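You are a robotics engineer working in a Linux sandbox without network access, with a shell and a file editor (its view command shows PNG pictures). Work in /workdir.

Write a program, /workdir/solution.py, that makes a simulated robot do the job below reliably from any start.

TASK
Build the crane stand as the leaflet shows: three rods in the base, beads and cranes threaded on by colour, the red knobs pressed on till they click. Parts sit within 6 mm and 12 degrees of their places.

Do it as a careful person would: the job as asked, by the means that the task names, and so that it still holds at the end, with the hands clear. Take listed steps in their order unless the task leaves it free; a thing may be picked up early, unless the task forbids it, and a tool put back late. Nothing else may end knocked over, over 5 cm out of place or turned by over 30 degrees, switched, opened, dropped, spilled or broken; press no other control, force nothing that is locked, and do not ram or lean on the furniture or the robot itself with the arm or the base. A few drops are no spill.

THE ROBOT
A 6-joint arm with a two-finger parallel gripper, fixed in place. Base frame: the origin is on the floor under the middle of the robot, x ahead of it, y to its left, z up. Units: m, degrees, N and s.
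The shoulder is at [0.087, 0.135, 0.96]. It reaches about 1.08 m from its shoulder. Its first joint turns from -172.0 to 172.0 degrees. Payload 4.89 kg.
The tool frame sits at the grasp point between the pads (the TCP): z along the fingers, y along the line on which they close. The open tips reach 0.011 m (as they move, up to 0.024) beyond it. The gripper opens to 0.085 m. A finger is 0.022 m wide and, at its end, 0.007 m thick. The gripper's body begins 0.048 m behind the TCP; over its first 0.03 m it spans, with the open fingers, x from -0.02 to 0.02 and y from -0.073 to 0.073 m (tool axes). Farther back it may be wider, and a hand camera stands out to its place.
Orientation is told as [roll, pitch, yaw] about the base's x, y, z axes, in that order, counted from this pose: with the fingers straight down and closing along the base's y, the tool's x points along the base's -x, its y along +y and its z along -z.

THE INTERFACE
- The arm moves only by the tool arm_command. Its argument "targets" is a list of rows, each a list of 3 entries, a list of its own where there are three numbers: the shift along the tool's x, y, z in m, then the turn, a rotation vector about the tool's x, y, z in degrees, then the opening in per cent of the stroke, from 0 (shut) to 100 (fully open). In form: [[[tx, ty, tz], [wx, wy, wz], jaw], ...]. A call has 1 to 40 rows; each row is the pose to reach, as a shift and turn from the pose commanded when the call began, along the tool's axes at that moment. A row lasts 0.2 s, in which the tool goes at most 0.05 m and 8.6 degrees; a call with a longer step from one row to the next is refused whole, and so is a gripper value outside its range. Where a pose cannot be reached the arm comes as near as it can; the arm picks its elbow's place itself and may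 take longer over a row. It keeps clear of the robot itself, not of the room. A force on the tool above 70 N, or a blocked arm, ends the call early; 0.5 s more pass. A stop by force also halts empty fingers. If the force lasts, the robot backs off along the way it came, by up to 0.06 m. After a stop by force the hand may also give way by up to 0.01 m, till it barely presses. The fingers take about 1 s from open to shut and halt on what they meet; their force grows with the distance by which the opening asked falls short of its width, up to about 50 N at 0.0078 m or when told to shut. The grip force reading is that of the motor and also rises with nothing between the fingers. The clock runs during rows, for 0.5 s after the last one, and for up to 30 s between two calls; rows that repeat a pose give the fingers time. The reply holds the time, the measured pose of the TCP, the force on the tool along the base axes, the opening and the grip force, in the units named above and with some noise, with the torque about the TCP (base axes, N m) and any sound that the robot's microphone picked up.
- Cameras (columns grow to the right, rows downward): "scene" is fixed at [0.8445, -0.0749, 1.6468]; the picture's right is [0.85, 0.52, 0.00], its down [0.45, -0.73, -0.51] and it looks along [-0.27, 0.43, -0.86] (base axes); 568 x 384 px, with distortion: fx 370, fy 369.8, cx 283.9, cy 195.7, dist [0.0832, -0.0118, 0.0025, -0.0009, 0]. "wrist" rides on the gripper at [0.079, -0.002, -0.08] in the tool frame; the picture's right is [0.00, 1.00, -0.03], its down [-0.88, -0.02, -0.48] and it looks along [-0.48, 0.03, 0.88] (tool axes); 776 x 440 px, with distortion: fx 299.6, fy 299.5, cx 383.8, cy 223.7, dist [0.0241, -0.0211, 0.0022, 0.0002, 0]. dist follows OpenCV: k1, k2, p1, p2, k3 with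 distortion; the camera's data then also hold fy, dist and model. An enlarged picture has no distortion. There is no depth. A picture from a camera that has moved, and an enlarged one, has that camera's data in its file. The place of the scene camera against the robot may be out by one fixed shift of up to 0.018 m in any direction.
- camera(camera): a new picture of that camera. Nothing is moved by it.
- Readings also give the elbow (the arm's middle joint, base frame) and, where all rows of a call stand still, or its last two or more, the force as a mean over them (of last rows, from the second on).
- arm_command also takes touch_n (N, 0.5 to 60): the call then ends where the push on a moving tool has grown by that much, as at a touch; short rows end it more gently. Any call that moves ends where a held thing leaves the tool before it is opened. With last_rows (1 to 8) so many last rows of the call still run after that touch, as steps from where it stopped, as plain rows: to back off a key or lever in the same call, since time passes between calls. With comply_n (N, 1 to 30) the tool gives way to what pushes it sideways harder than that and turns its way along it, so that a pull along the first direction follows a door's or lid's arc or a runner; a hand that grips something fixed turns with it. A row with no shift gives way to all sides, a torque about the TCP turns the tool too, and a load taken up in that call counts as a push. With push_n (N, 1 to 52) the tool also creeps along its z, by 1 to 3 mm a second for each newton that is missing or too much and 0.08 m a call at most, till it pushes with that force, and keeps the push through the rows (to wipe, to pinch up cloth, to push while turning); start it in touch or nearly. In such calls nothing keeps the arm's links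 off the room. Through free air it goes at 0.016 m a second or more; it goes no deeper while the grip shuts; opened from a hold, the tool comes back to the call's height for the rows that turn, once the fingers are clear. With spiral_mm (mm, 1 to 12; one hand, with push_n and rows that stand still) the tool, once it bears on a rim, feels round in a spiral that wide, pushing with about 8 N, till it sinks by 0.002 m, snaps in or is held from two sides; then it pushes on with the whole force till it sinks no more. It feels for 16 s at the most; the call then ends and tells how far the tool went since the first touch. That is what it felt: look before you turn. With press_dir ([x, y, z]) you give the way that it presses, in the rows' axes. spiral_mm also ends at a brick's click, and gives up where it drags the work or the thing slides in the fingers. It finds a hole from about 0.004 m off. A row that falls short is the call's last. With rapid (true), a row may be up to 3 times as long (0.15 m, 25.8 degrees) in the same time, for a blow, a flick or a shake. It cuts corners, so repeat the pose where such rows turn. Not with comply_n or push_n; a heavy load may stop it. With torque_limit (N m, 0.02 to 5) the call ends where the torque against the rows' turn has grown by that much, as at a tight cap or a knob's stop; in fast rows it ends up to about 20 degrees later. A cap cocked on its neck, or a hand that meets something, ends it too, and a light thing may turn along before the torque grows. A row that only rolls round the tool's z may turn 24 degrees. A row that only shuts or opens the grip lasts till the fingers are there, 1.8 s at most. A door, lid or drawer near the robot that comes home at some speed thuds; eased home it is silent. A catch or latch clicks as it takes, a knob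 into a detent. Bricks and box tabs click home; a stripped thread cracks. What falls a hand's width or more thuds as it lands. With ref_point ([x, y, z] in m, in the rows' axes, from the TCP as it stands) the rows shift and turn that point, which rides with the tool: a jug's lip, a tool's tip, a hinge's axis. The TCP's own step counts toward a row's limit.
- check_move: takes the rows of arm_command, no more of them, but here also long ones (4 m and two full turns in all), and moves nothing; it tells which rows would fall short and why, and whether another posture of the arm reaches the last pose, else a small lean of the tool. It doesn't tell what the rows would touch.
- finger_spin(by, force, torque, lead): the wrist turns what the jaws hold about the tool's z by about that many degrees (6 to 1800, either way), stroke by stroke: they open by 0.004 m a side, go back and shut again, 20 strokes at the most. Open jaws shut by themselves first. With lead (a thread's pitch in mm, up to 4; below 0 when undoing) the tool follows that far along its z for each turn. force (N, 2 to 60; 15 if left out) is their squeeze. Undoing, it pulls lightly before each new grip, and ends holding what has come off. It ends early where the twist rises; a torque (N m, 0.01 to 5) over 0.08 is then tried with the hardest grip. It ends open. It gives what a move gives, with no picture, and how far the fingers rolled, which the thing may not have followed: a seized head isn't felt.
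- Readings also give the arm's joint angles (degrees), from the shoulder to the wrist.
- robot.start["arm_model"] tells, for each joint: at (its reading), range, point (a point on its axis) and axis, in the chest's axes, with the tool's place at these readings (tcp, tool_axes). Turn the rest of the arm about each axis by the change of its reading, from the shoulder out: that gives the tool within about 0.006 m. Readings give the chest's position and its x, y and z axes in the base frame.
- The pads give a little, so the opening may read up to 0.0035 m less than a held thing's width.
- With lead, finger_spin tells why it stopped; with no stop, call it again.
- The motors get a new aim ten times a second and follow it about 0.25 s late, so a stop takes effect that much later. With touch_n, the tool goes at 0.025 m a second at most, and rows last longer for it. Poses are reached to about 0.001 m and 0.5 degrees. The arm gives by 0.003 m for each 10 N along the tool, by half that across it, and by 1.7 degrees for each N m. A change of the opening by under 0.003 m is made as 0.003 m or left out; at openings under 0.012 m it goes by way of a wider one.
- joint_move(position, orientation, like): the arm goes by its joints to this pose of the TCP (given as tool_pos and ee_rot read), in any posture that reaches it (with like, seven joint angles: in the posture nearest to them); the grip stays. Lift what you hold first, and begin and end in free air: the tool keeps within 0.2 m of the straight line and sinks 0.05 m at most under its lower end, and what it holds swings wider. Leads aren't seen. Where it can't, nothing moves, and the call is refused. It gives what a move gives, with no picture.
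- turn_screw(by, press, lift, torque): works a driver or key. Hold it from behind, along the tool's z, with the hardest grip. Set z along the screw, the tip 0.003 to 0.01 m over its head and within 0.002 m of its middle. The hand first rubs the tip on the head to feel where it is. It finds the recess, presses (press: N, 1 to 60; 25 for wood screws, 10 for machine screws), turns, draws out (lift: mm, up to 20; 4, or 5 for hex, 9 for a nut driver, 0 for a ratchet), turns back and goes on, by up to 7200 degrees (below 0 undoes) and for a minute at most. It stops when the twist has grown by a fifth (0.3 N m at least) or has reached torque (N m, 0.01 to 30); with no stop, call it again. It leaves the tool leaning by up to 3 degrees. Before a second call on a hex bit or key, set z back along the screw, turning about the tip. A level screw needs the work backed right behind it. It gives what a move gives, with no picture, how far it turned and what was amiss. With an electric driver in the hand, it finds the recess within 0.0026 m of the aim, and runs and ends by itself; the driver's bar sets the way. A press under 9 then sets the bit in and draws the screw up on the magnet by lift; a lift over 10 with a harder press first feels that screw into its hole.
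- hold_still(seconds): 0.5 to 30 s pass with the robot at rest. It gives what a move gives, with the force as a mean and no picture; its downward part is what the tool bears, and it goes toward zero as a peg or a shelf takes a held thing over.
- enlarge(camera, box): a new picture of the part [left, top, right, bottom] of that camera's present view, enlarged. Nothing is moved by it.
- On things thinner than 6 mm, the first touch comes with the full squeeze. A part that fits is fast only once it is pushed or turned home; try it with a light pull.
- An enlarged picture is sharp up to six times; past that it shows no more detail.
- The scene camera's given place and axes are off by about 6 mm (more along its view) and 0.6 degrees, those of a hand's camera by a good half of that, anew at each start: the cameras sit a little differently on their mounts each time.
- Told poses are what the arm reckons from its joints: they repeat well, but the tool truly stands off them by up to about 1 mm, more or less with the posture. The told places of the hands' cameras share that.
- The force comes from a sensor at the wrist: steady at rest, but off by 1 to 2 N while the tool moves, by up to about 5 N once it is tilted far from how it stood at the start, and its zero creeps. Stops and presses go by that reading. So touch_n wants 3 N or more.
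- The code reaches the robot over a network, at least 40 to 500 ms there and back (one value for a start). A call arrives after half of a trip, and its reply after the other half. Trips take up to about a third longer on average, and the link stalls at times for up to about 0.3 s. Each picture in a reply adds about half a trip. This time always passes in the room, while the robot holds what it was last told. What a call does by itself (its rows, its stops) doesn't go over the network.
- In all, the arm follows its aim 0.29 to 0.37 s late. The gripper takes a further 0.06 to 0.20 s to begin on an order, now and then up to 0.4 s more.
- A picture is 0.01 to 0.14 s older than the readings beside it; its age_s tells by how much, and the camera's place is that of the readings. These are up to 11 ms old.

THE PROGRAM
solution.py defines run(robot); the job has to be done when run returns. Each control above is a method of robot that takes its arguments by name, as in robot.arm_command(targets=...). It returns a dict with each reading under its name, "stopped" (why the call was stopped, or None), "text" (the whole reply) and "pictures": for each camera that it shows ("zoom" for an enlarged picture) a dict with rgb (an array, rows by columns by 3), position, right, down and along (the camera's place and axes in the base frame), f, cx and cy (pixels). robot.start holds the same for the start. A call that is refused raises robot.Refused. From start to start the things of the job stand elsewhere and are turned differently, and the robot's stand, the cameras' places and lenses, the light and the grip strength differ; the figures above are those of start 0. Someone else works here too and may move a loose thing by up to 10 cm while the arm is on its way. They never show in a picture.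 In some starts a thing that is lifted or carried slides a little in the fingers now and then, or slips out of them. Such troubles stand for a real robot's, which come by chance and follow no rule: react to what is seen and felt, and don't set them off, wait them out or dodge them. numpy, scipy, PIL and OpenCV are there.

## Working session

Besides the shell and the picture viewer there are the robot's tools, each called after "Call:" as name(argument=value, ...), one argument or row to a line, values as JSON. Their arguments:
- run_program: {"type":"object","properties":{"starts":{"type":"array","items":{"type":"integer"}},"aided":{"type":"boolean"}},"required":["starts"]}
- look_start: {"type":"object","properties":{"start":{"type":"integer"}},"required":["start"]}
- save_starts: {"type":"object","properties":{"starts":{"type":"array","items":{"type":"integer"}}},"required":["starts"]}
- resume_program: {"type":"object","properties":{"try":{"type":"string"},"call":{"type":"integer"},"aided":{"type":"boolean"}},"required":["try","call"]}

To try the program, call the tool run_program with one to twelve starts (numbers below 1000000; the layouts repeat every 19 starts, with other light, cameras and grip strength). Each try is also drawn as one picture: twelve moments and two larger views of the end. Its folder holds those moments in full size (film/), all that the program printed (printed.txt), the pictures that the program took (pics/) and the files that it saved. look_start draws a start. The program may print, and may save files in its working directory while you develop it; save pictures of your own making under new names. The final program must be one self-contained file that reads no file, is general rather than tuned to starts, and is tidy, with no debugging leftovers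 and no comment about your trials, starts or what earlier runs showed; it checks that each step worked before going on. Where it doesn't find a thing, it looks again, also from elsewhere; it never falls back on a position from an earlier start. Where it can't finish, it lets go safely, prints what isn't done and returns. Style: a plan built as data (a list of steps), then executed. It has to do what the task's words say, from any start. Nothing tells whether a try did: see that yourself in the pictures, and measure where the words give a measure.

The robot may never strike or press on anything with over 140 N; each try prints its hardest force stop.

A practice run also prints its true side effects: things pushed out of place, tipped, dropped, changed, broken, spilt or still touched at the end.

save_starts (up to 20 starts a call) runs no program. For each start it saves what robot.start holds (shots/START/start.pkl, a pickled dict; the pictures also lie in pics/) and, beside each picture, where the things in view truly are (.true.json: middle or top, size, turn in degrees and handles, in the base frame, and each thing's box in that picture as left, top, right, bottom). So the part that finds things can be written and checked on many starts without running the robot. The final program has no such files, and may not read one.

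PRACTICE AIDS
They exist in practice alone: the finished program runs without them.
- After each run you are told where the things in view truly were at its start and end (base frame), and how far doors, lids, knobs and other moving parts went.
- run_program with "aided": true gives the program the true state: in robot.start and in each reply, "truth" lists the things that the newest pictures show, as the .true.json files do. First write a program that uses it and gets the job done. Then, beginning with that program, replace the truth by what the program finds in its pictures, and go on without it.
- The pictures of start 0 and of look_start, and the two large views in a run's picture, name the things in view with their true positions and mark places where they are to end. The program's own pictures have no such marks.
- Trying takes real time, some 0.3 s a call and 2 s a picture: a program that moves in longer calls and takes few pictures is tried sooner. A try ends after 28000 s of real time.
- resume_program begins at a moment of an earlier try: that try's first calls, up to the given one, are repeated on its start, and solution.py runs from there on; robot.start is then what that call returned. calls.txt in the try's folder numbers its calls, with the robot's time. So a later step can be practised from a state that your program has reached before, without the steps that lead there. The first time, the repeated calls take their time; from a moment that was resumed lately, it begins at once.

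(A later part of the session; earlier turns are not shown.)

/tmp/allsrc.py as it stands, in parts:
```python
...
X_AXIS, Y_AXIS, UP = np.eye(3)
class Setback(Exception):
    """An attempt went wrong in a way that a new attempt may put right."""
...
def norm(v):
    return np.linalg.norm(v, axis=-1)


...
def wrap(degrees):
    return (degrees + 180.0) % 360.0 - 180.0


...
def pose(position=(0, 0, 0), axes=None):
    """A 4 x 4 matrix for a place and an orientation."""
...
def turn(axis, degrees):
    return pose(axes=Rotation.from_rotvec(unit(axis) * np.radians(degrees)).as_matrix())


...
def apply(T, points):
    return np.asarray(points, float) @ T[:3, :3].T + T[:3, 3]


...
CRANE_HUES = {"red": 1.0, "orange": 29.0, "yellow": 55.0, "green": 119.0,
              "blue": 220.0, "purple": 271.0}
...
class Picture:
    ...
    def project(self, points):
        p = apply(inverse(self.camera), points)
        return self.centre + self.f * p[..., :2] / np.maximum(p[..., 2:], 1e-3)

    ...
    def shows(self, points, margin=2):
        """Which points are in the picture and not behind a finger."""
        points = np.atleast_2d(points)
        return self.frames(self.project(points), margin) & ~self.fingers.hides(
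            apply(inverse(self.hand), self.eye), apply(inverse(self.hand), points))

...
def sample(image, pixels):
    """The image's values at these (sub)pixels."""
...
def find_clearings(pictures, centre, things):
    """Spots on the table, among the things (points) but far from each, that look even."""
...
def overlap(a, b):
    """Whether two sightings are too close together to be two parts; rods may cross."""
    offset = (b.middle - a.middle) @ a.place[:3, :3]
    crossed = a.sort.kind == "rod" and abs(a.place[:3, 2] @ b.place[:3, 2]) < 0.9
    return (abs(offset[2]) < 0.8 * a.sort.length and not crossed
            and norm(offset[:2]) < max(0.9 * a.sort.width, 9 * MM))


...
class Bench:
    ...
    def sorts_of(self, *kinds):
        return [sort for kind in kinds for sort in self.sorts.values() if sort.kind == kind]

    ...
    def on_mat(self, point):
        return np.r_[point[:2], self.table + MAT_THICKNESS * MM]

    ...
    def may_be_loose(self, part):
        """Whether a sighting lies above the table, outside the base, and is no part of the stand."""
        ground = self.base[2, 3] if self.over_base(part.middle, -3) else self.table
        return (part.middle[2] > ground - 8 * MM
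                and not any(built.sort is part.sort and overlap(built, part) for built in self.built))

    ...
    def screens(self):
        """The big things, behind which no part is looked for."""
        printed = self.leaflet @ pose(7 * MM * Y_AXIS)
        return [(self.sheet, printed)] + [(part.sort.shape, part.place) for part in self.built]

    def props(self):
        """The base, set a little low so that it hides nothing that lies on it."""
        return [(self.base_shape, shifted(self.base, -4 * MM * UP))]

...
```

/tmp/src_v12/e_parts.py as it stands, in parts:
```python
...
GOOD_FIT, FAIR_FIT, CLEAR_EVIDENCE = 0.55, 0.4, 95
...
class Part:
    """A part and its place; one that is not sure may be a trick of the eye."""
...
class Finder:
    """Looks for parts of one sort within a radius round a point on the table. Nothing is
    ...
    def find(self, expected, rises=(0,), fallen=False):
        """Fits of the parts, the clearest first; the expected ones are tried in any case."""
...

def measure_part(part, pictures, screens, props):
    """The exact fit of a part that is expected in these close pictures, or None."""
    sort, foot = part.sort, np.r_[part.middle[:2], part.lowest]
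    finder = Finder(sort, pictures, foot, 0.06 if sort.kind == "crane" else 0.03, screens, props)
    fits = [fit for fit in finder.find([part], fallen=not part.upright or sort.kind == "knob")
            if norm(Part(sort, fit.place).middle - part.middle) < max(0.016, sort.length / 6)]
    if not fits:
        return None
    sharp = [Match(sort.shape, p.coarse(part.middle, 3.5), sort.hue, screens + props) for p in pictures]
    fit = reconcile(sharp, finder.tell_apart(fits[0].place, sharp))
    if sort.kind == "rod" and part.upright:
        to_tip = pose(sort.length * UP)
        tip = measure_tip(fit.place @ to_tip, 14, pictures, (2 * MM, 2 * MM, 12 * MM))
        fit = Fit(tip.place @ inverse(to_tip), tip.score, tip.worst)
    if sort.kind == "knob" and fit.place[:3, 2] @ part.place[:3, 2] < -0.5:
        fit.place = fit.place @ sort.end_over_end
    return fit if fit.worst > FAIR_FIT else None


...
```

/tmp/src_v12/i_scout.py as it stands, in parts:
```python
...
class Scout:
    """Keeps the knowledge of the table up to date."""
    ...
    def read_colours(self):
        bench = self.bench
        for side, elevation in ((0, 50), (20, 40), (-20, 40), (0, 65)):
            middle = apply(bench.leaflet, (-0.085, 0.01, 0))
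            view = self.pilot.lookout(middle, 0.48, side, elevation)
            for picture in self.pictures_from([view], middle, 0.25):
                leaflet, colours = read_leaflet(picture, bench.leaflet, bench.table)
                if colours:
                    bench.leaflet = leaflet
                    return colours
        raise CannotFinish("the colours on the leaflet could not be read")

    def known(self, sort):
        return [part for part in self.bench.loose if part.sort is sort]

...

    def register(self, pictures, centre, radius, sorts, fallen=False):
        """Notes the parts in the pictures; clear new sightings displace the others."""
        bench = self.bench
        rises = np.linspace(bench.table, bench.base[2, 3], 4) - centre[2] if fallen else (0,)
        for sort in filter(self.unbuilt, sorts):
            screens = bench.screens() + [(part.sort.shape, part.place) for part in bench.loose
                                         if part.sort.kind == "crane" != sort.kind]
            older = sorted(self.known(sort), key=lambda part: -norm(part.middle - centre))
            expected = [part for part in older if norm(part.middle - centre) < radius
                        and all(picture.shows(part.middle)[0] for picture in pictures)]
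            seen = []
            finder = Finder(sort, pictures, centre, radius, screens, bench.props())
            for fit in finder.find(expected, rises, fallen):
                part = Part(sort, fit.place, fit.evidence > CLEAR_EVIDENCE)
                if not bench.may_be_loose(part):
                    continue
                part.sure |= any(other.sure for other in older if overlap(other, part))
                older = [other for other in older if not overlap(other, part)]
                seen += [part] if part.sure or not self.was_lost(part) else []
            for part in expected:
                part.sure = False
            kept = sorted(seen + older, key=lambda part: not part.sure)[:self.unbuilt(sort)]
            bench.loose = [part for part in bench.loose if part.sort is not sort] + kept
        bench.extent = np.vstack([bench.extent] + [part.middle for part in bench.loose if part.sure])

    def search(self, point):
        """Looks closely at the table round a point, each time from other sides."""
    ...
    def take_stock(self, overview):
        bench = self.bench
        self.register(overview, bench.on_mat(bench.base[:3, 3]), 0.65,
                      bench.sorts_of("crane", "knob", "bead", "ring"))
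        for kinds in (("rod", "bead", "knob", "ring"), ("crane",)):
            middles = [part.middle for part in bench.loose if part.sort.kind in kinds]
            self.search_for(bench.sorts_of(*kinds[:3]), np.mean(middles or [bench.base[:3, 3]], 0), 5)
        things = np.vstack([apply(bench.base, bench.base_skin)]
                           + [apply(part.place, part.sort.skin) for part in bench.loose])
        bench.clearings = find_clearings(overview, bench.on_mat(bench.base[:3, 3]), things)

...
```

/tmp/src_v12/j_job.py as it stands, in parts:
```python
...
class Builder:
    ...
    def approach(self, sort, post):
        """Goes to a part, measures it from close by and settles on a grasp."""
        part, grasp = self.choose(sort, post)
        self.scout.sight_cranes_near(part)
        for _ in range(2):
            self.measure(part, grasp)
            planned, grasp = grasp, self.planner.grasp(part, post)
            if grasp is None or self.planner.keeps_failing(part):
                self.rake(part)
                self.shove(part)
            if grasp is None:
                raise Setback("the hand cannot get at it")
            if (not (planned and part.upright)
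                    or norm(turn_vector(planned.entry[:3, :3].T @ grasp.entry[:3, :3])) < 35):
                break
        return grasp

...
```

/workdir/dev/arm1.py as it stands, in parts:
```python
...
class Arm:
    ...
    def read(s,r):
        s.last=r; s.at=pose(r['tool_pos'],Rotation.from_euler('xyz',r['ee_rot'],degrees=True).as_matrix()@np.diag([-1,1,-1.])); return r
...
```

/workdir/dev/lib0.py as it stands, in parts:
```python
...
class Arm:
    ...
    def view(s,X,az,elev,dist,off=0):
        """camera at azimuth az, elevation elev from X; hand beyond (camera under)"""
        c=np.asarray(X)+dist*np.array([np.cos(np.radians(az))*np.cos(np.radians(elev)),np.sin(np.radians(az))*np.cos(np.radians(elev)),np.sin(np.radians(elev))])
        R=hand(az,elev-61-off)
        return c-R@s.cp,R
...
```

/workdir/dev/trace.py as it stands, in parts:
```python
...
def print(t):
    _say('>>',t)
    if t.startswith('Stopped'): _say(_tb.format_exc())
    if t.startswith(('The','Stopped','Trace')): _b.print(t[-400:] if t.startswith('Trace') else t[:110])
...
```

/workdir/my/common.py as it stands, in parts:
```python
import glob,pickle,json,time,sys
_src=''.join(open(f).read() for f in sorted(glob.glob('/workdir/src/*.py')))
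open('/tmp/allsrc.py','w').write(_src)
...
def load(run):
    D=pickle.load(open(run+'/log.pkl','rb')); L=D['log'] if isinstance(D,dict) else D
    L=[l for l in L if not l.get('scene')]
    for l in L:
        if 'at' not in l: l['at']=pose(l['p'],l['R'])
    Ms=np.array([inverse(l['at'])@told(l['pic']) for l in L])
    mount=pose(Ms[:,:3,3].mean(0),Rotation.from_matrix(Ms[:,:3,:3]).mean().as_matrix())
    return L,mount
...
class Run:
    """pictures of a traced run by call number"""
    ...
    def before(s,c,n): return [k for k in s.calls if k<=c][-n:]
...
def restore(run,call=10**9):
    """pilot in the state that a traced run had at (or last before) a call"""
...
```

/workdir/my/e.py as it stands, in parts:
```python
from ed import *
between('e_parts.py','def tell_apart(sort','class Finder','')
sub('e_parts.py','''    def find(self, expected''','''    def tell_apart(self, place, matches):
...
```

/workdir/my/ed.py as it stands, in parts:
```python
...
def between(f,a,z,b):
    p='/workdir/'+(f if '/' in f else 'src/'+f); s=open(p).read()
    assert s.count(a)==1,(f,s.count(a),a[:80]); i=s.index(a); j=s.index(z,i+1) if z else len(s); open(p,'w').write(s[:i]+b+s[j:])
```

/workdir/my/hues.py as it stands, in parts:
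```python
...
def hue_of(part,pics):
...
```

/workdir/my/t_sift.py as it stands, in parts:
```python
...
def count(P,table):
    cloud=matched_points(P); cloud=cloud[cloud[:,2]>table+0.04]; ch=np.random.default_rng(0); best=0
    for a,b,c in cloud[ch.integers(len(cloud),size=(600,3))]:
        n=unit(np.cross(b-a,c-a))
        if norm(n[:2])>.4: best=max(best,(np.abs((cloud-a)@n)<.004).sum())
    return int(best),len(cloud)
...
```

View /workdir/runs/046_start2065/film.png

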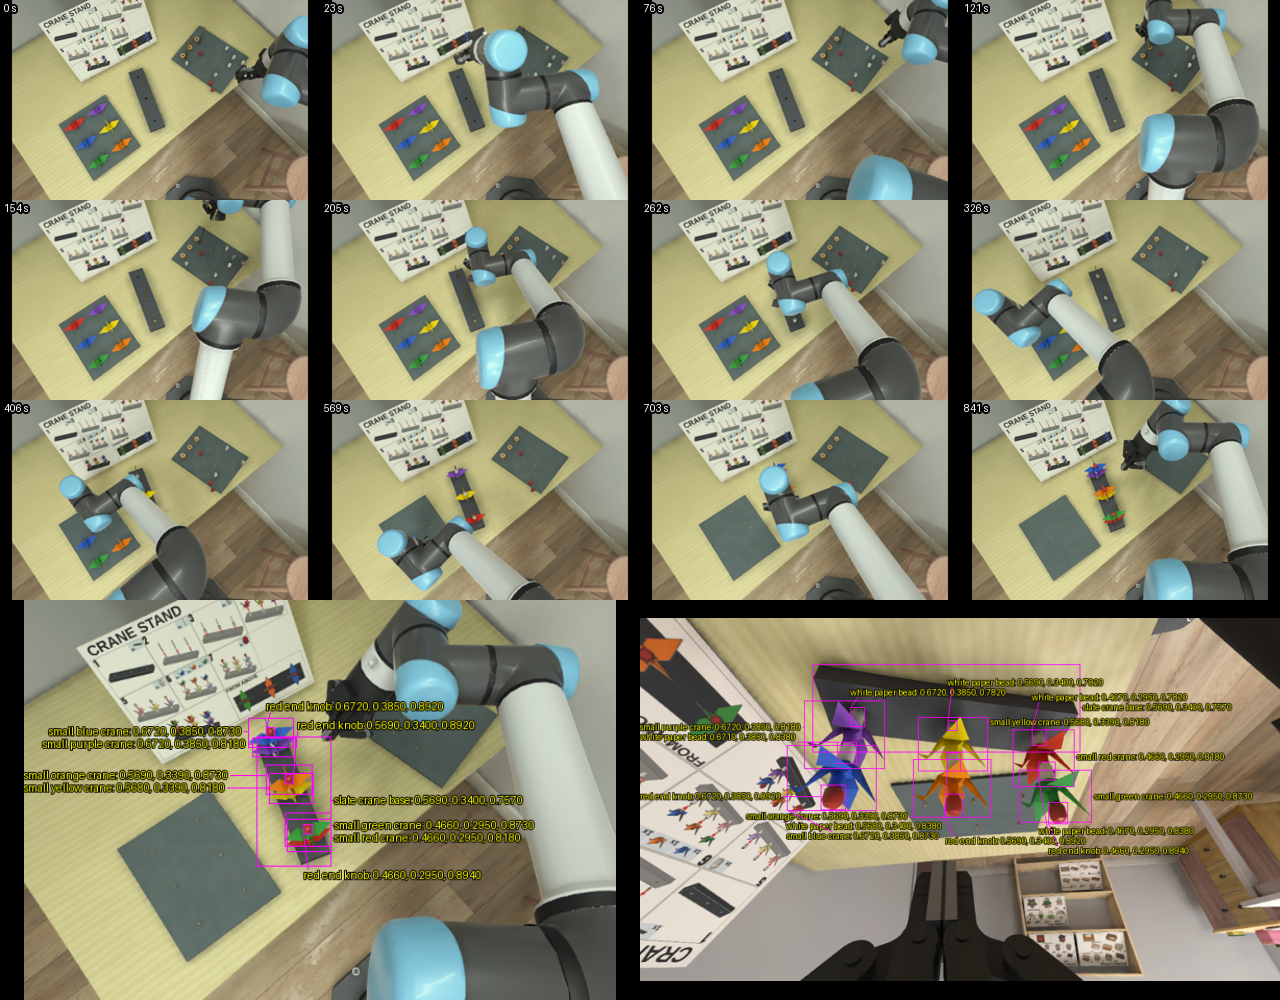

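```bash
cd /workdir && awk 'NR>=352 && NR<=425 {printf "%s:%s%s ", $1, substr($4,1,3), "@"$2}' runs/046_start2065/calls.txt; echo; grep -n "KNOB_SET_DEPTH\|^LENGTH\|\"knob\":" src/b_shapes.py; ls runs/046_start2065/pics | tail -50 | tr '\n' ' '; cat runs/043_start2048/printed.txt
```

```text
352:arm@665.8 353:enl@666.0 354:arm@667.6 355:arm@672.2 356:arm@673.5 357:arm@675.0 358:arm@676.4 359:enl@676.5 360:arm@679.0 361:arm@682.2 362:enl@682.3 363:arm@683.9 364:enl@684.1 365:arm@687.6 366:arm@690.3 367:arm@692.2 368:arm@694.7 369:arm@699.8 370:enl@699.9 371:arm@701.7 372:enl@701.9 373:enl@702.4 374:arm@703.5 375:enl@703.6 376:arm@705.4 377:arm@708.5 378:arm@710.1 379:arm@711.4 380:arm@712.8 381:enl@713.0 382:arm@714.6 383:arm@716.3 384:arm@717.6 385:arm@719.2 386:arm@720.7 387:arm@722.2 388:arm@723.9 389:arm@725.3 390:arm@726.8 391:arm@728.7 392:arm@732.9 393:enl@733.1 394:arm@734.7 395:enl@734.9 396:arm@739.3 397:arm@741.7 398:arm@742.6 399:arm@744.1 400:arm@748.2 401:arm@751.8 402:enl@751.9 403:arm@753.7 404:enl@753.9 405:enl@754.5 406:arm@755.5 407:enl@755.7 408:arm@757.5 409:arm@760.6 410:arm@762.2 411:arm@763.5 412:arm@764.9 413:enl@765.0 414:arm@766.6 415:arm@768.4 416:arm@769.7 417:arm@771.3 418:arm@772.8 419:arm@774.4 420:arm@775.9 421:arm@777.4 422:arm@779.0 423:arm@780.5 424:arm@782.4 425:arm@786.4 
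6:LENGTH = {"rod": 140.0, "bead": 24.7, "crane": 30.0, "knob": 18.6, "ring": 15.0, "peg": 8.0}
7:GRIP_WIDTH = {"rod": 3.6, "bead": 15.0, "crane": 10.7, "knob": 17.0, "ring": 24.0, "peg": 4.0}
8:FOOT_LENGTH, KNOB_SET_DEPTH, MAT_THICKNESS = 19.0, 6.4, 7.5
14:    "knob": [(0, 0), (6.2, 0), (8.45, 4.5), (8.45, 14.1), (6.2, 18.6), (0, 18.6)],
413_zoom.json 413_zoom.png 415_zoom.json 415_zoom.png 416_zoom.json 416_zoom.png 419_zoom.json 419_zoom.png 425_zoom.json 425_zoom.png 437_zoom.json 437_zoom.png 439_zoom.json 439_zoom.png 447_zoom.json 447_zoom.png 449_zoom.json 449_zoom.png 450_zoom.json 450_zoom.png 452_zoom.json 452_zoom.png 458_zoom.json 458_zoom.png 472_zoom.json 472_zoom.png 474_zoom.json 474_zoom.png 480_zoom.json 480_zoom.png 482_zoom.json 482_zoom.png 483_zoom.json 483_zoom.png 485_zoom.json 485_zoom.png 491_zoom.json 491_zoom.png 504_zoom.json 504_zoom.png 505_zoom.json 505_zoom.png 506_zoom.json 506_zoom.png 508_zoom.json 508_zoom.png 509_zoom.json 509_zoom.png 510_zoom.json 510_zoom.png The crane stand is built.
```

```bash
cd /workdir && cat > solution.py <<'E'
def show(r):
    print(r['tool_pos'], r.get('mean force', r['force']), r.get('heard'), r.get('stopped'))
def run(robot):
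    show(robot.start)
    for k in range(7):
        show(robot.arm_command(targets=[[[0,0,0.00125],[0,0,0],0]]+[[[0,0,0.0025],[0,0,0],0]]*3))
    show(robot.arm_command(targets=[[[0,0,-0.003*k],[0,0,0],0] for k in range(1,20)]))
E
```

```text
(no output)
```

Call:
resume_program(
  try="046_start2065",
  call=389,
)

```text
start 2065: the program ran to its end; ended at 741 s after 8 calls; force stops 0; side effects: none; picture: runs/048_start2065/film.png
truly, at the start (base frame, m): slate crane base middle [0.569, 0.34, 0.757], turned 23.0 degrees; brass rod middle [0.789, 0.161, 0.821], turned 117.0 degrees; white paper bead middle [0.701, 0.02, 0.763], turned 89.0 degrees; small red crane middle [0.436, 0.641, 0.774], turned 39.0 degrees; white paper bead middle [0.755, 0.157, 0.763], turned -130.0 degrees; small green crane middle [0.285, 0.52, 0.774], turned 39.0 degrees; brass rod middle [0.821, 0.156, 0.821], turned 79.0 degrees; white paper bead middle [0.769, -0.11, 0.763], turned 78.0 degrees; small yellow crane middle [0.432, 0.492, 0.774], turned 39.0 degrees; white paper bead middle [0.753, -0.046, 0.763], turned -77.0 degrees; small orange crane middle [0.356, 0.431, 0.774], turned 39.0 degrees; brass rod middle [0.872, 0.092, 0.821], turned 10.0 degrees; white paper bead middle [0.795, -0.068, 0.763], turned -166.0 degrees; small purple crane middle [0.507, 0.552, 0.774], turned 39.0 degrees; white paper bead middle [0.842, -0.037, 0.763], turned 176.0 degrees; small blue crane middle [0.36, 0.581, 0.774], turned 39.0 degrees
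truly, at the end (base frame, m): slate crane base middle [0.569, 0.34, 0.757], turned 23.0 degrees; small red crane middle [0.466, 0.295, 0.818], turned 23.0 degrees; small green crane middle [0.466, 0.295, 0.873], turned 24.0 degrees; small yellow crane middle [0.568, 0.339, 0.818], turned 24.0 degrees; white paper bead middle [0.466, 0.295, 0.782], turned -71.0 degrees; small orange crane middle [0.569, 0.339, 0.873], turned 24.0 degrees; white paper bead middle [0.569, 0.34, 0.782], turned 170.0 degrees; small purple crane middle [0.672, 0.385, 0.818], turned 23.0 degrees; white paper bead middle [0.466, 0.295, 0.838], turned -153.0 degrees; small blue crane middle [0.672, 0.385, 0.873], turned 24.0 degrees; red end knob middle [0.628, 0.031, 0.753], turned -144.0 degrees; red end knob middle [0.66, 0.041, 0.761], turned 62.0 degrees; red end knob middle [0.466, 0.295, 0.894], turned 110.0 degrees; crane board middle [0.396, 0.536, 0.752], turned -51.0 degrees
[0.4665, 0.2949, 0.927] [0.1, 0.6, 3.7] None None
[0.467, 0.2951, 0.9268] [0.05, 0.47, 6.82] None None
[0.4668, 0.2953, 0.9267] [0.05, 0.49, 11.41] None None
[0.4676, 0.2951, 0.9265] [0.08, 0.31, 18.44] None None
[0.468, 0.2951, 0.9264] [0.15, 0.28, 23.19] None None
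[0.4681, 0.2953, 0.9263] [0.38, 0.25, 28.03] None None
[0.4691, 0.296, 0.9261] [0.52, 0.24, 34.58] None None
[0.4691, 0.2959, 0.926] [0.67, 0.29, 39.3] None None
[0.4659, 0.2947, 0.9656] [-0.2, 0.5, -0.1] None None
```

```bash
cd /workdir && cat > solution.py <<'E'
def show(r):
    print(r['tool_pos'], r.get('mean force', r['force']), r.get('heard'), r.get('stopped'))
def run(robot):
    show(robot.start)
    print(robot.start['text'][:600])
    show(robot.arm_command(targets=[[[0,0,-0.003*k],[0,0,0],0] for k in range(1,20)]))
E
```

```text
(no output)
```

Call:
resume_program(
  try="046_start2065",
  call=388,
)

```text
start 2065: the program ran to its end; ended at 729 s after 1 calls; force stops 0; side effects: none; picture: runs/049_start2065/film.png
truly, at the start (base frame, m): slate crane base middle [0.569, 0.34, 0.757], turned 23.0 degrees; brass rod middle [0.789, 0.161, 0.821], turned 117.0 degrees; white paper bead middle [0.701, 0.02, 0.763], turned 89.0 degrees; small red crane middle [0.436, 0.641, 0.774], turned 39.0 degrees; white paper bead middle [0.755, 0.157, 0.763], turned -130.0 degrees; small green crane middle [0.285, 0.52, 0.774], turned 39.0 degrees; brass rod middle [0.821, 0.156, 0.821], turned 79.0 degrees; white paper bead middle [0.769, -0.11, 0.763], turned 78.0 degrees; small yellow crane middle [0.432, 0.492, 0.774], turned 39.0 degrees; white paper bead middle [0.753, -0.046, 0.763], turned -77.0 degrees; small orange crane middle [0.356, 0.431, 0.774], turned 39.0 degrees; brass rod middle [0.872, 0.092, 0.821], turned 10.0 degrees; white paper bead middle [0.795, -0.068, 0.763], turned -166.0 degrees; small purple crane middle [0.507, 0.552, 0.774], turned 39.0 degrees; white paper bead middle [0.842, -0.037, 0.763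], turned 176.0 degrees; small blue crane middle [0.36, 0.581, 0.774], turned 39.0 degrees
truly, at the end (base frame, m): slate crane base middle [0.569, 0.34, 0.757], turned 23.0 degrees; small red crane middle [0.466, 0.295, 0.818], turned 23.0 degrees; small green crane middle [0.466, 0.295, 0.873], turned 24.0 degrees; small yellow crane middle [0.568, 0.339, 0.818], turned 24.0 degrees; small orange crane middle [0.569, 0.34, 0.873], turned 24.0 degrees; white paper bead middle [0.569, 0.34, 0.782], turned 170.0 degrees; small purple crane middle [0.672, 0.385, 0.818], turned 23.0 degrees; white paper bead middle [0.466, 0.295, 0.838], turned -153.0 degrees; small blue crane middle [0.672, 0.385, 0.873], turned 24.0 degrees; red end knob middle [0.628, 0.031, 0.753], turned -144.0 degrees; red end knob middle [0.66, 0.041, 0.761], turned 62.0 degrees; red end knob middle [0.466, 0.295, 0.894], turned 110.0 degrees; crane board middle [0.396, 0.536, 0.752], turned -51.0 degrees
[0.4659, 0.2952, 0.9265] [0.06, 0.5, 16.9] None None
clock: 723.9
tool_pos: [0.4659, 0.2952, 0.9265]
ee_rot: [0.0, -0.4, 36.0]
force: [0.2, 0.7, 16.9]
mean force: [0.06, 0.5, 16.9]
moment: [-0.05, 0.0, 0.02]
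finger_gap: 0.0
grip_force: 80.5
joint angles: [20.5, 7.3, 0.0, 115.8, 123.4, 89.9, -15.5]
elbow: [0.108, 0.025, 1.3819]
joints allow a turn about the tool's z of: [190.0, -160.0]
chest position: [-0.0003, -0.0001, 0.9599]
chest axes: [[1.0, 0.0, 0.0003], [0.0, 1.0, 0.0002], [-0.0003, -0.0002, 1.0]]
[0.4652, 0.2945, 0.976] [0.0, 0.6, -0.6] None None
```

Call:
resume_program(
  try="046_start2065",
  call=387,
)

```text
start 2065: the program ran to its end; ended at 727 s after 1 calls; force stops 0; side effects: none; picture: runs/050_start2065/film.png
truly, at the start (base frame, m): slate crane base middle [0.569, 0.34, 0.757], turned 23.0 degrees; brass rod middle [0.789, 0.161, 0.821], turned 117.0 degrees; white paper bead middle [0.701, 0.02, 0.763], turned 89.0 degrees; small red crane middle [0.436, 0.641, 0.774], turned 39.0 degrees; white paper bead middle [0.755, 0.157, 0.763], turned -130.0 degrees; small green crane middle [0.285, 0.52, 0.774], turned 39.0 degrees; brass rod middle [0.821, 0.156, 0.821], turned 79.0 degrees; white paper bead middle [0.769, -0.11, 0.763], turned 78.0 degrees; small yellow crane middle [0.432, 0.492, 0.774], turned 39.0 degrees; white paper bead middle [0.753, -0.046, 0.763], turned -77.0 degrees; small orange crane middle [0.356, 0.431, 0.774], turned 39.0 degrees; brass rod middle [0.872, 0.092, 0.821], turned 10.0 degrees; white paper bead middle [0.795, -0.068, 0.763], turned -166.0 degrees; small purple crane middle [0.507, 0.552, 0.774], turned 39.0 degrees; white paper bead middle [0.842, -0.037, 0.763], turned 176.0 degrees; small blue crane middle [0.36, 0.581, 0.774], turned 39.0 degrees
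truly, at the end (base frame, m): slate crane base middle [0.569, 0.34, 0.757], turned 23.0 degrees; small red crane middle [0.466, 0.295, 0.818], turned 23.0 degrees; small green crane middle [0.466, 0.295, 0.873], turned 24.0 degrees; small yellow crane middle [0.568, 0.339, 0.818], turned 24.0 degrees; small orange crane middle [0.569, 0.34, 0.873], turned 24.0 degrees; white paper bead middle [0.569, 0.34, 0.782], turned 170.0 degrees; small purple crane middle [0.672, 0.385, 0.818], turned 23.0 degrees; white paper bead middle [0.467, 0.295, 0.838], turned -153.0 degrees; small blue crane middle [0.672, 0.385, 0.873], turned 24.0 degrees; red end knob middle [0.628, 0.031, 0.753], turned -144.0 degrees; red end knob middle [0.66, 0.041, 0.761], turned 62.0 degrees; red end knob middle [0.466, 0.295, 0.894], turned 110.0 degrees; crane board middle [0.396, 0.536, 0.752], turned -51.0 degrees
[0.4674, 0.2953, 0.9267] [0.07, 0.33, 11.79] None None
clock: 722.2
tool_pos: [0.4674, 0.2953, 0.9267]
ee_rot: [0.0, -0.3, 36.0]
force: [0.4, 0.5, 11.9]
mean force: [0.07, 0.33, 11.79]
moment: [-0.02, 0.04, 0.01]
finger_gap: 0.0
grip_force: 80.6
joint angles: [20.5, 7.5, 0.0, 115.5, 123.3, 89.9, -15.5]
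elbow: [0.109, 0.026, 1.3809]
joints allow a turn about the tool's z of: [190.0, -160.0]
chest position: [-0.0003, -0.0001, 0.9599]
chest axes: [[1.0, 0.0, 0.0002], [0.0, 1.0, 0.0001], [-0.0002, -0.0001, 1.0]]
[0.4657, 0.295, 0.9785] [-0.4, 0.4, -0.2] None None
```

```bash
cd /workdir/my && cat > kn.py <<'E'
from common import *
import collections
C=collections.Counter(); rows=[]
for d in sorted(sum([glob.glob('/workdir/runs/%s_*'%k) for k in ('029','030','035','040','043')],[])):
    st,L=pickle.load(open(d+'/calls.pkl','rb')); zs=[]
    for i,(n,k,e) in enumerate(L):
        if e.get('heard'): C[str(e['heard'])]+=1
        if 'snap' in str(e.get('heard')) or 'click' in str(e.get('heard')):
            p=L[i-1][2]; f=lambda x:x.get('mean force',x.get('force',[0,0,0]))[2]
            zs.append((e['tool_pos'][2]*1000,f(p),f(e),(p.get('tool_pos',[0,0,0])[2]-e['tool_pos'][2])*1000,e['finger_gap']))
    if zs and (np.ptp([z[0] for z in zs])>0.9 or min(z[3] for z in zs)<0.6 or max(z[4] for z in zs)>0.003): print(os.path.basename(d),' | '.join('z%.1f %.0f->%.0fN dz%.1f g%.3f'%z for z in zs))
print(C)
E
python kn.py
```

```text
029_start2005 z916.0 0->1N dz2.7 g0.000 | z916.0 0->1N dz2.7 g0.000 | z914.1 13->15N dz1.1 g0.000
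029_start2006 z914.1 10->13N dz1.1 g0.000 | z914.2 12->14N dz1.1 g0.000 | z899.0 2->1N dz1.0 g0.025
029_start2008 z925.3 6->9N dz1.3 g0.000 | z925.2 12->14N dz1.3 g0.000 | z910.1 1->0N dz0.0 g0.025
029_start2010 z919.3 -0->-0N dz2.0 g0.000 | z900.8 2->0N dz1.1 g0.025 | z917.2 10->12N dz1.2 g0.000
030_start2012 z922.6 13->16N dz1.2 g0.000 | z922.7 13->16N dz1.1 g0.000 | z906.8 2->0N dz0.4 g0.026
030_start2013 z903.0 2->0N dz1.0 g0.025 | z921.6 9->13N dz0.7 g0.000 | z904.5 -1->-1N dz1.2 g0.024
030_start2015 z905.9 2->1N dz0.0 g0.025 | z904.9 2->1N dz0.7 g0.025 | z920.7 9->12N dz1.2 g0.000
030_start2016 z912.8 1->-1N dz0.9 g0.024 | z928.6 9->12N dz0.8 g0.000 | z912.1 2->-0N dz1.1 g0.025
030_start2018 z936.2 12->17N dz1.0 g0.000 | z936.1 13->16N dz1.0 g0.000 | z919.5 0->0N dz0.7 g0.026
030_start2021 z903.9 3->1N dz1.1 g0.025 | z920.0 13->15N dz1.1 g0.000 | z920.1 14->15N dz1.2 g0.000
035_start2024 z898.7 2->1N dz0.9 g0.025 | z899.6 3->1N dz1.1 g0.025 | z899.5 3->1N dz0.8 g0.025
035_start2025 z902.6 4->2N dz1.0 g0.025 | z913.6 12->15N dz1.3 g0.000 | z913.6 15->18N dz1.0 g0.000
035_start2034 z921.2 12->17N dz1.2 g0.000 | z921.1 15->17N dz1.2 g0.000 | z905.2 2->1N dz0.2 g0.026
035_start2035 z912.3 3->0N dz0.7 g0.024 | z928.1 10->12N dz1.0 g0.000 | z927.8 8->13N dz1.4 g0.000
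040_start2038 z903.2 1->1N dz0.0 g0.025 | z918.3 0->2N dz2.0 g0.000 | z918.2 -0->2N dz1.5 g0.000
040_start2041 z923.5 8->12N dz1.3 g0.000 | z907.4 0->1N dz-0.1 g0.025 | z923.5 14->17N dz0.8 g0.000
040_start2044 z912.9 14->16N dz1.3 g0.000 | z913.0 11->14N dz1.3 g0.000 | z897.5 3->1N dz1.0 g0.025
043_start2055 z918.0 13->14N dz0.9 g0.000 | z901.6 2->1N dz1.0 g0.025 | z917.8 14->16N dz1.3 g0.000
043_start2056 z935.9 10->12N dz1.2 g0.000 | z920.0 2->1N dz1.2 g0.025 | z937.6 0->4N dz1.0 g0.000
Counter({'snap': 168, 'thud': 4, 'thud, thud, thud': 1, 'thud, thud': 1})
```

```bash
cd /workdir/my && cat ed.py && cat > e1.py <<'E'
import re
def sub(f,a,b):
    p='/workdir/src/'+f; s=open(p).read(); assert s.count(a)==1,(f,a,s.count(a)); open(p,'w').write(s.replace(a,b))
sub('e_parts.py','''def measure_part(part, pictures, screens, props):''','''def hue_of(part, pictures):
    """The hue that a part shows where its colour is strongest."""
    skin = apply(part.place, part.sort.skin)
    colours = np.array([sample(p.smooth, p.project(skin)) * p.shows(skin)[:, None] for p in pictures])
    hue, strength, brightness = cv2.split(cv2.cvtColor(colours, cv2.COLOR_RGB2HSV))
    strongest = np.argsort(-strength, axis=None)[:np.count_nonzero(brightness) // 2 + 1]
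    return part.sort.hue + np.median(wrap(hue.flat[strongest] - part.sort.hue))


def measure_part(part, pictures, screens, props):''')
sub('i_scout.py','''    def register(self, pictures, centre, radius, sorts, fallen=False):''','''    def learn_hues(self, pictures, centre, radius):
        """Colours shift with the light, so the cranes are named by the order of their hues."""
        bench, sorts, cranes = self.bench, self.bench.sorts_of("crane"), []
        for sort in sorts:
            for fit in Finder(sort, pictures, centre, radius, bench.screens(), bench.props()).find([]):
                crane = Part(sort, fit.place, fit.evidence > CLEAR_EVIDENCE)
                if crane.sure and all(norm(crane.middle - other.middle) > 0.03 for other in cranes):
                    cranes.append(crane)
        hues = [hue_of(crane, pictures) for crane in cranes]
        shifts = wrap(np.subtract.outer(hues, [sort.hue for sort in sorts]))
        for seen, named in zip(*linear_sum_assignment(np.minimum(abs(shifts), 40) ** 2)):
            if abs(shifts[seen, named]) < 25:
                sorts[named].hue += float(shifts[seen, named])

    def is_miscoloured(self, part, pictures):
        """Whether a crane looks more like another of those that are still to be built in."""
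        if part.sort.kind != "crane":
            return False
        hue, sorts = hue_of(part, pictures), filter(self.unbuilt, self.bench.sorts_of("crane"))
        return min(sorts, key=lambda sort: abs(wrap(sort.hue - hue))) is not part.sort

    def register(self, pictures, centre, radius, sorts, fallen=False):''')
sub('i_scout.py','''                if not bench.may_be_loose(part):''','''                if not bench.may_be_loose(part) or self.is_miscoloured(part, pictures):''')
sub('i_scout.py','''        bench = self.bench
        self.register(overview, bench.on_mat(bench.base[:3, 3]), 0.65,
                      bench.sorts_of("crane", "knob", "bead", "ring"))''','''        bench, centre = self.bench, self.bench.on_mat(self.bench.base[:3, 3])
        self.learn_hues(overview, centre, 0.65)
        self.register(overview, centre, 0.65, bench.sorts_of("crane", "knob", "bead", "ring"))''')
sub('i_scout.py','''np.mean(middles or [bench.base[:3, 3]], 0), 5)''','''np.mean(middles or [centre], 0), 5)''')
sub('i_scout.py','''find_clearings(overview, bench.on_mat(bench.base[:3, 3]), things)''','''find_clearings(overview, centre, things)''')
sub('j_job.py','''            if grasp is None:
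                raise Setback("the hand cannot get at it")''','''            if grasp is None:
                self.scout.search(part.middle)
                raise Setback("the hand cannot get at it")''')
E
python e1.py && cat > hues2.py <<'E'
from common import *
import re
from multiprocessing import Pool
def one(d):
    R=Run(d); S=pickle.load(open(d+'/states.pkl','rb')); P=restore(os.path.basename(d),min(S)); B=P.bench; old={p.sort.name:p for p in B.loose}; B.loose=[]
    cs=[c for c in R.calls if R.L[c-1][0]=='camera'][:5]; pics=R(*cs); sc=Scout(P); c=B.on_mat(B.base[:3,3])
    sc.learn_hues(pics,c,.65); sc.register(pics,c,.65,B.sorts_of('crane'))
    s=os.path.basename(d)[-4:]; T=open(d+'/trace.txt').read()
    for so in B.sorts_of('crane'):
        k=sc.known(so); s+=' |%s %3.0f'%(so.name[:1],so.hue-CRANE_HUES[so.name.split()[0]])
        if not k: s+=' NONE'+'(was)'*(so.name in old); continue
        if not k[0].sure: s+='?'+'!'*(so.name in old and old[so.name].sure)
        if so.name not in old or norm(old[so.name].middle-k[0].middle)>.015: s+=' MOVED'
        m=re.search(r'\[(\d+) \d+s\]\s+measure %s score \S+ at \[(.*?)\] lean (\S+) yaw (\S+)'%so.name,T)
        if m and float(m[3])<5:
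            p=Part(so,pose(np.array(m[2].split(),float)/1000)@turn(UP,float(m[4])))
            s+=' (%2.0f)'%wrap(hue_of(p,R(*R.before(int(m[1]),2)))-so.hue)
    return s
ds=sorted(sum([glob.glob('/workdir/runs/%s_*'%k) for k in ('029','030','035','040','043','047')],[]))
with Pool(3) as p:
    for s in p.imap(one,ds[::-1]): print(s,flush=True)
E
export OMP_NUM_THREADS=1; timeout 570 python hues2.py 2>&1 | tail -70
```

```text
def sub(f,a,b,n=1):
    p='/workdir/'+(f if '/' in f else 'src/'+f); s=open(p).read()
    assert s.count(a)==n,(f,s.count(a),a[:80]); open(p,'w').write(s.replace(a,b))
def between(f,a,z,b):
    p='/workdir/'+(f if '/' in f else 'src/'+f); s=open(p).read()
    assert s.count(a)==1,(f,s.count(a),a[:80]); i=s.index(a); j=s.index(z,i+1) if z else len(s); open(p,'w').write(s[:i]+b+s[j:])
2069 |r  -5 ( 2) |o  -7 MOVED |y -11 ( 8) |g  -8 |b   2 |p   7
2059 |r   0 (-6) |o  -3 (-4) |y  -6 (-3) |g   2 (-9) |b   4 (-6) |p  -3 ( 0)
2058 |r   6 (-3) |o   1 (-2) |y  -2 (-0) |g   3 (-2) |b   3 (-3) |p   1 (-5)
2057 |r   1 (-3) |o  -3 ( 1) |y  -6 (-1) |g  -7 (-2) |b   4 (-6) |p  -3 ( 0)
2056 |r  -1 ( 4) |o  -1 ( 1) |y  -2 (-0) |g   0 |b  -0 ( 3) |p  -7 ( 2)
2055 |r  -5 ( 3) |o  -4 (-1) |y  -4 (-3) |g   0 (-0) |b  -2 ( 2) |p -10 ( 4)
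2054 |r   4 (-4) |o   1 (-5) |y  -1 (-6) |g  -8 (-0) |b  -0 ( 2) |p  -3 ( 1)
2053 |r  -4 ( 1) |o  -4 ( 0) |y  -4 (-0) |g  -1 ( 2) |b  -2 ( 2) |p  -7 ( 1)
2052 |r   7 ( 1) |o   1 ( 2) |y  -1 ( 2) |g   7 ( 2) |b   3 ( 0) |p   1 (-1)
2051 |r   8 (-5) |o   4 (-3) |y   3 (-3) |g  13 |b   4 (-3) |p  -7 (-2)
2050 |r  -0 ( 7) |o  -4 ( 5) |y  -8 ( 6) |g  -1 ( 6) |b   2 ( 1) |p  -0 (-0)
2049 |r   6 (-1) |o   2 |y  -1 |g   6 |b   4 |p  -1
2048 |r  -1 ( 4) |o  -4 ( 3) |y  -7 ( 3) |g  -4 ( 8) |b  -1 ( 3) |p  -0 (-4)
2047 |r  -1 ( 7) |o  -3 ( 2) |y  -4 (-0) |g   1 ( 4) |b   1 ( 3) |p   0 NONE
2046 |r  -4 ( 5) |o  -4 ( 2) |y  -5 ( 2) |g  -6 ( 6) |b  -1 ( 2) |p  -2 ( 0)
multiprocessing.pool.RemoteTraceback: 
"""
Traceback (most recent call last):
  File "/workdir/my/hues2.py", line 12, in one
    if not k[0].sure: s+='?'+'!'*(so.name in old and old[so.name].sure)
                             ~~~^^~~~~~~~~~~~~~~~~~~~~~~~~~~~~~~~~~~~~~
TypeError: can't multiply sequence by non-int of type 'numpy.bool'
"""

The above exception was the direct cause of the following exception:

Traceback (most recent call last):
  File "/workdir/my/hues2.py", line 21, in <module>
    for s in p.imap(one,ds[::-1]): print(s,flush=True)
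             ~~~~~~^^^^^^^^^^^^^^
TypeError: can't multiply sequence by non-int of type 'numpy.bool'
```

```bash
cd /workdir/my && cat > e2.py <<'E'
from ed import *
between('i_scout.py','    def is_miscoloured(','    def register(','''    def is_other_crane(self, part, pictures):
        """Whether a sighting shows a crane of another colour, to judge by its place or else its hue."""
        if part.sort.kind != "crane":
            return False
        hue, sorts = hue_of(part, pictures), list(filter(self.unbuilt, self.bench.sorts_of("crane")))
        there = [sort for sort in sorts for other in self.known(sort) if other.sure and overlap(other, part)]
        return min(there or sorts, key=lambda sort: abs(wrap(sort.hue - hue))) is not part.sort

''')
sub('i_scout.py','self.is_miscoloured(part','self.is_other_crane(part')
E
python e2.py && sed -i "s/'!'\*(so.name in old and old\[so.name\].sure)/'!'*bool(so.name in old and old[so.name].sure)/" hues2.py; export OMP_NUM_THREADS=1; awk 'length>108' ../src/*.py; timeout 570 python hues2.py > /tmp/h2.txt 2>&1; wc -l /tmp/h2.txt; grep -E "MOVED|NONE|\?|Error|\((-[7-9]| [7-9]|-?1[0-9])\)" /tmp/h2.txt
```

```text
        there = [sort for sort in sorts for other in self.known(sort) if other.sure and overlap(other, part)]
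37 /tmp/h2.txt
2069 |r  -5 ( 2) |o  -7 MOVED |y -11 ( 8) |g  -8 |b   2 |p   7
2059 |r   0 (-6) |o  -3 (-4) |y  -6 (-3) |g   2 (-9) |b   4 (-6) |p  -3 ( 0)
2050 |r  -0 ( 7) |o  -4 ( 5) |y  -8 ( 6) |g  -1 ( 6) |b   2 ( 1) |p  -0 (-0)
2048 |r  -1 ( 4) |o  -4 ( 3) |y  -7 ( 3) |g  -4 ( 8) |b  -1 ( 3) |p  -0 (-4)
2047 |r  -1 ( 7) |o  -3 ( 2) |y  -4 (-0) |g   1 ( 4) |b   1 ( 3) |p   0 NONE
2045 |r   8 |o   0 |y  -4 |g   0? |b   8 |p   5
2044 |r  -6 ( 8) |o  -6 ( 5) |y  -7 ( 6) |g  -5 ( 9) |b  -2 ( 2) |p  -4 (-1)
2042 |r  -3 (-0) |o  -6 ( 2) |y -10 ( 4) |g  -5 ( 4) |b  -1 (-0) |p   1 (-8)
2040 |r  11 (-10) |o   3 (-5) |y   0 NONE |g   2 (-3) |b   4 (-3) |p  19 (-16)
2039 |r   1 ( 0) |o  -1 (-0) |y  -3 (-0) |g  -5 ( 8) |b  -3 ( 5) |p  -1 (-4)
2037 |r  -2 ( 5) |o  -2 ( 0) |y  -2 (-2) |g  -5 |b  -4 ( 7) |p  -7 ( 4)
2035 |r   2 (-7) |o   2 (-6) |y   1 (-6) |g   7 (-8) |b   1 (-3) |p  -9 (-1)
2033 |r  -0 (-7) |o  -4 (-2) |y  -6 ( 1) |g   4 (-6) |b   4 (-6) |p  -3 (-6)
2031 |r   2 (-4) |o   1 (-6) |y   0 (-7) |g   2 (-6) |b  -2 ( 2) |p  -6 ( 4)
2028 |r  -2 ( 9) |o  -7 ( 8) |y -10 ( 9) |g  -9 (12) |b   0 ( 1) |p   6 (-3)
2027 |r  -3 ( 6) |o  -6 ( 5) |y  -9 ( 7) |g  -8 ( 9) |b  -0 ( 0) |p   1 (-4)
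2025 |r   3 (-1) |o  -3 ( 1) |y  -8 ( 3) |g -10 ( 8) |b   3 ( 0) |p  11 (-13)
```

```bash
cd /workdir/my && cat > e3.py <<'E'
from ed import *
sub('i_scout.py','''        """Colours shift with the light, so the cranes are named by the order of their hues."""''','''        """Colours shift with the light, so the cranes are named by the order of their hues.
        Only half of each shift is kept, since it also changes from view to view."""''')
sub('i_scout.py','float(shifts[seen, named])','float(shifts[seen, named]) / 2')
sub('i_scout.py','''        there = [sort for sort in sorts for other in self.known(sort) if other.sure and overlap(other, part)]
''','''        there = [other.sort for other in self.bench.loose
                 if other.sort in sorts and other.sure and overlap(other, part)]
''')
E
python e3.py; awk 'length>108' ../src/*.py; sed -i "s/^with Pool(3) as p:/ds=[d for d in ds if d[-4:] in sys.argv[1:]] or ds\nwith Pool(3) as p:/" hues2.py; export OMP_NUM_THREADS=1; timeout 400 python hues2.py 2069 2017 2028 2040 2022 2007 2012 2015 2042 2>&1 | tail; cd .. && ./build.sh
```

```text
2069 |r  -2 (-0) |o  -4 MOVED |y  -5 ( 2) |g  -4 |b   1 |p   4
2042 |r  -2 (-2) |o  -3 (-1) |y  -5 (-1) |g  -3 ( 2) |b  -0 (-1) |p   0 (-8)
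2040 |r   5 (-4) |o   1 (-4) |y   0 NONE |g   1 (-2) |b   2 (-1) |p  10 (-7)
2028 |r  -1 ( 8) |o  -3 ( 5) |y  -5 ( 4) |g  -5 ( 7) |b   0 ( 2) |p   3 (-0)
2022 |r   4 (-1) |o  -0 (-2) |y  -2 (-3) |g  -0 (-2) |b   3 (-1) |p   8 (-3)
2017 |r  -1 ( 5) |o  -3 MOVED ( 2) |y  -5 ( 2) |g   1 ( 4) |b   3 (-0) |p  -1 (-2)
2015 |r  -4 ( 2) |o  -3 (-0) |y  -3 (-1) |g  -1 (-1) |b  -0 (-1) |p  -5 (-1)
2012 |r   3 ( 0) |o   2 (-3) |y   2 (-6) |g   3 ( 1) |b  -0 ( 3) |p  -3 ( 2)
2007 |r   5 ( 1) |o   1 (-1) |y   0 (-1) |g   3 ( 4) |b   2 ( 2) |p   1 (-5)
2690 solution.py
```

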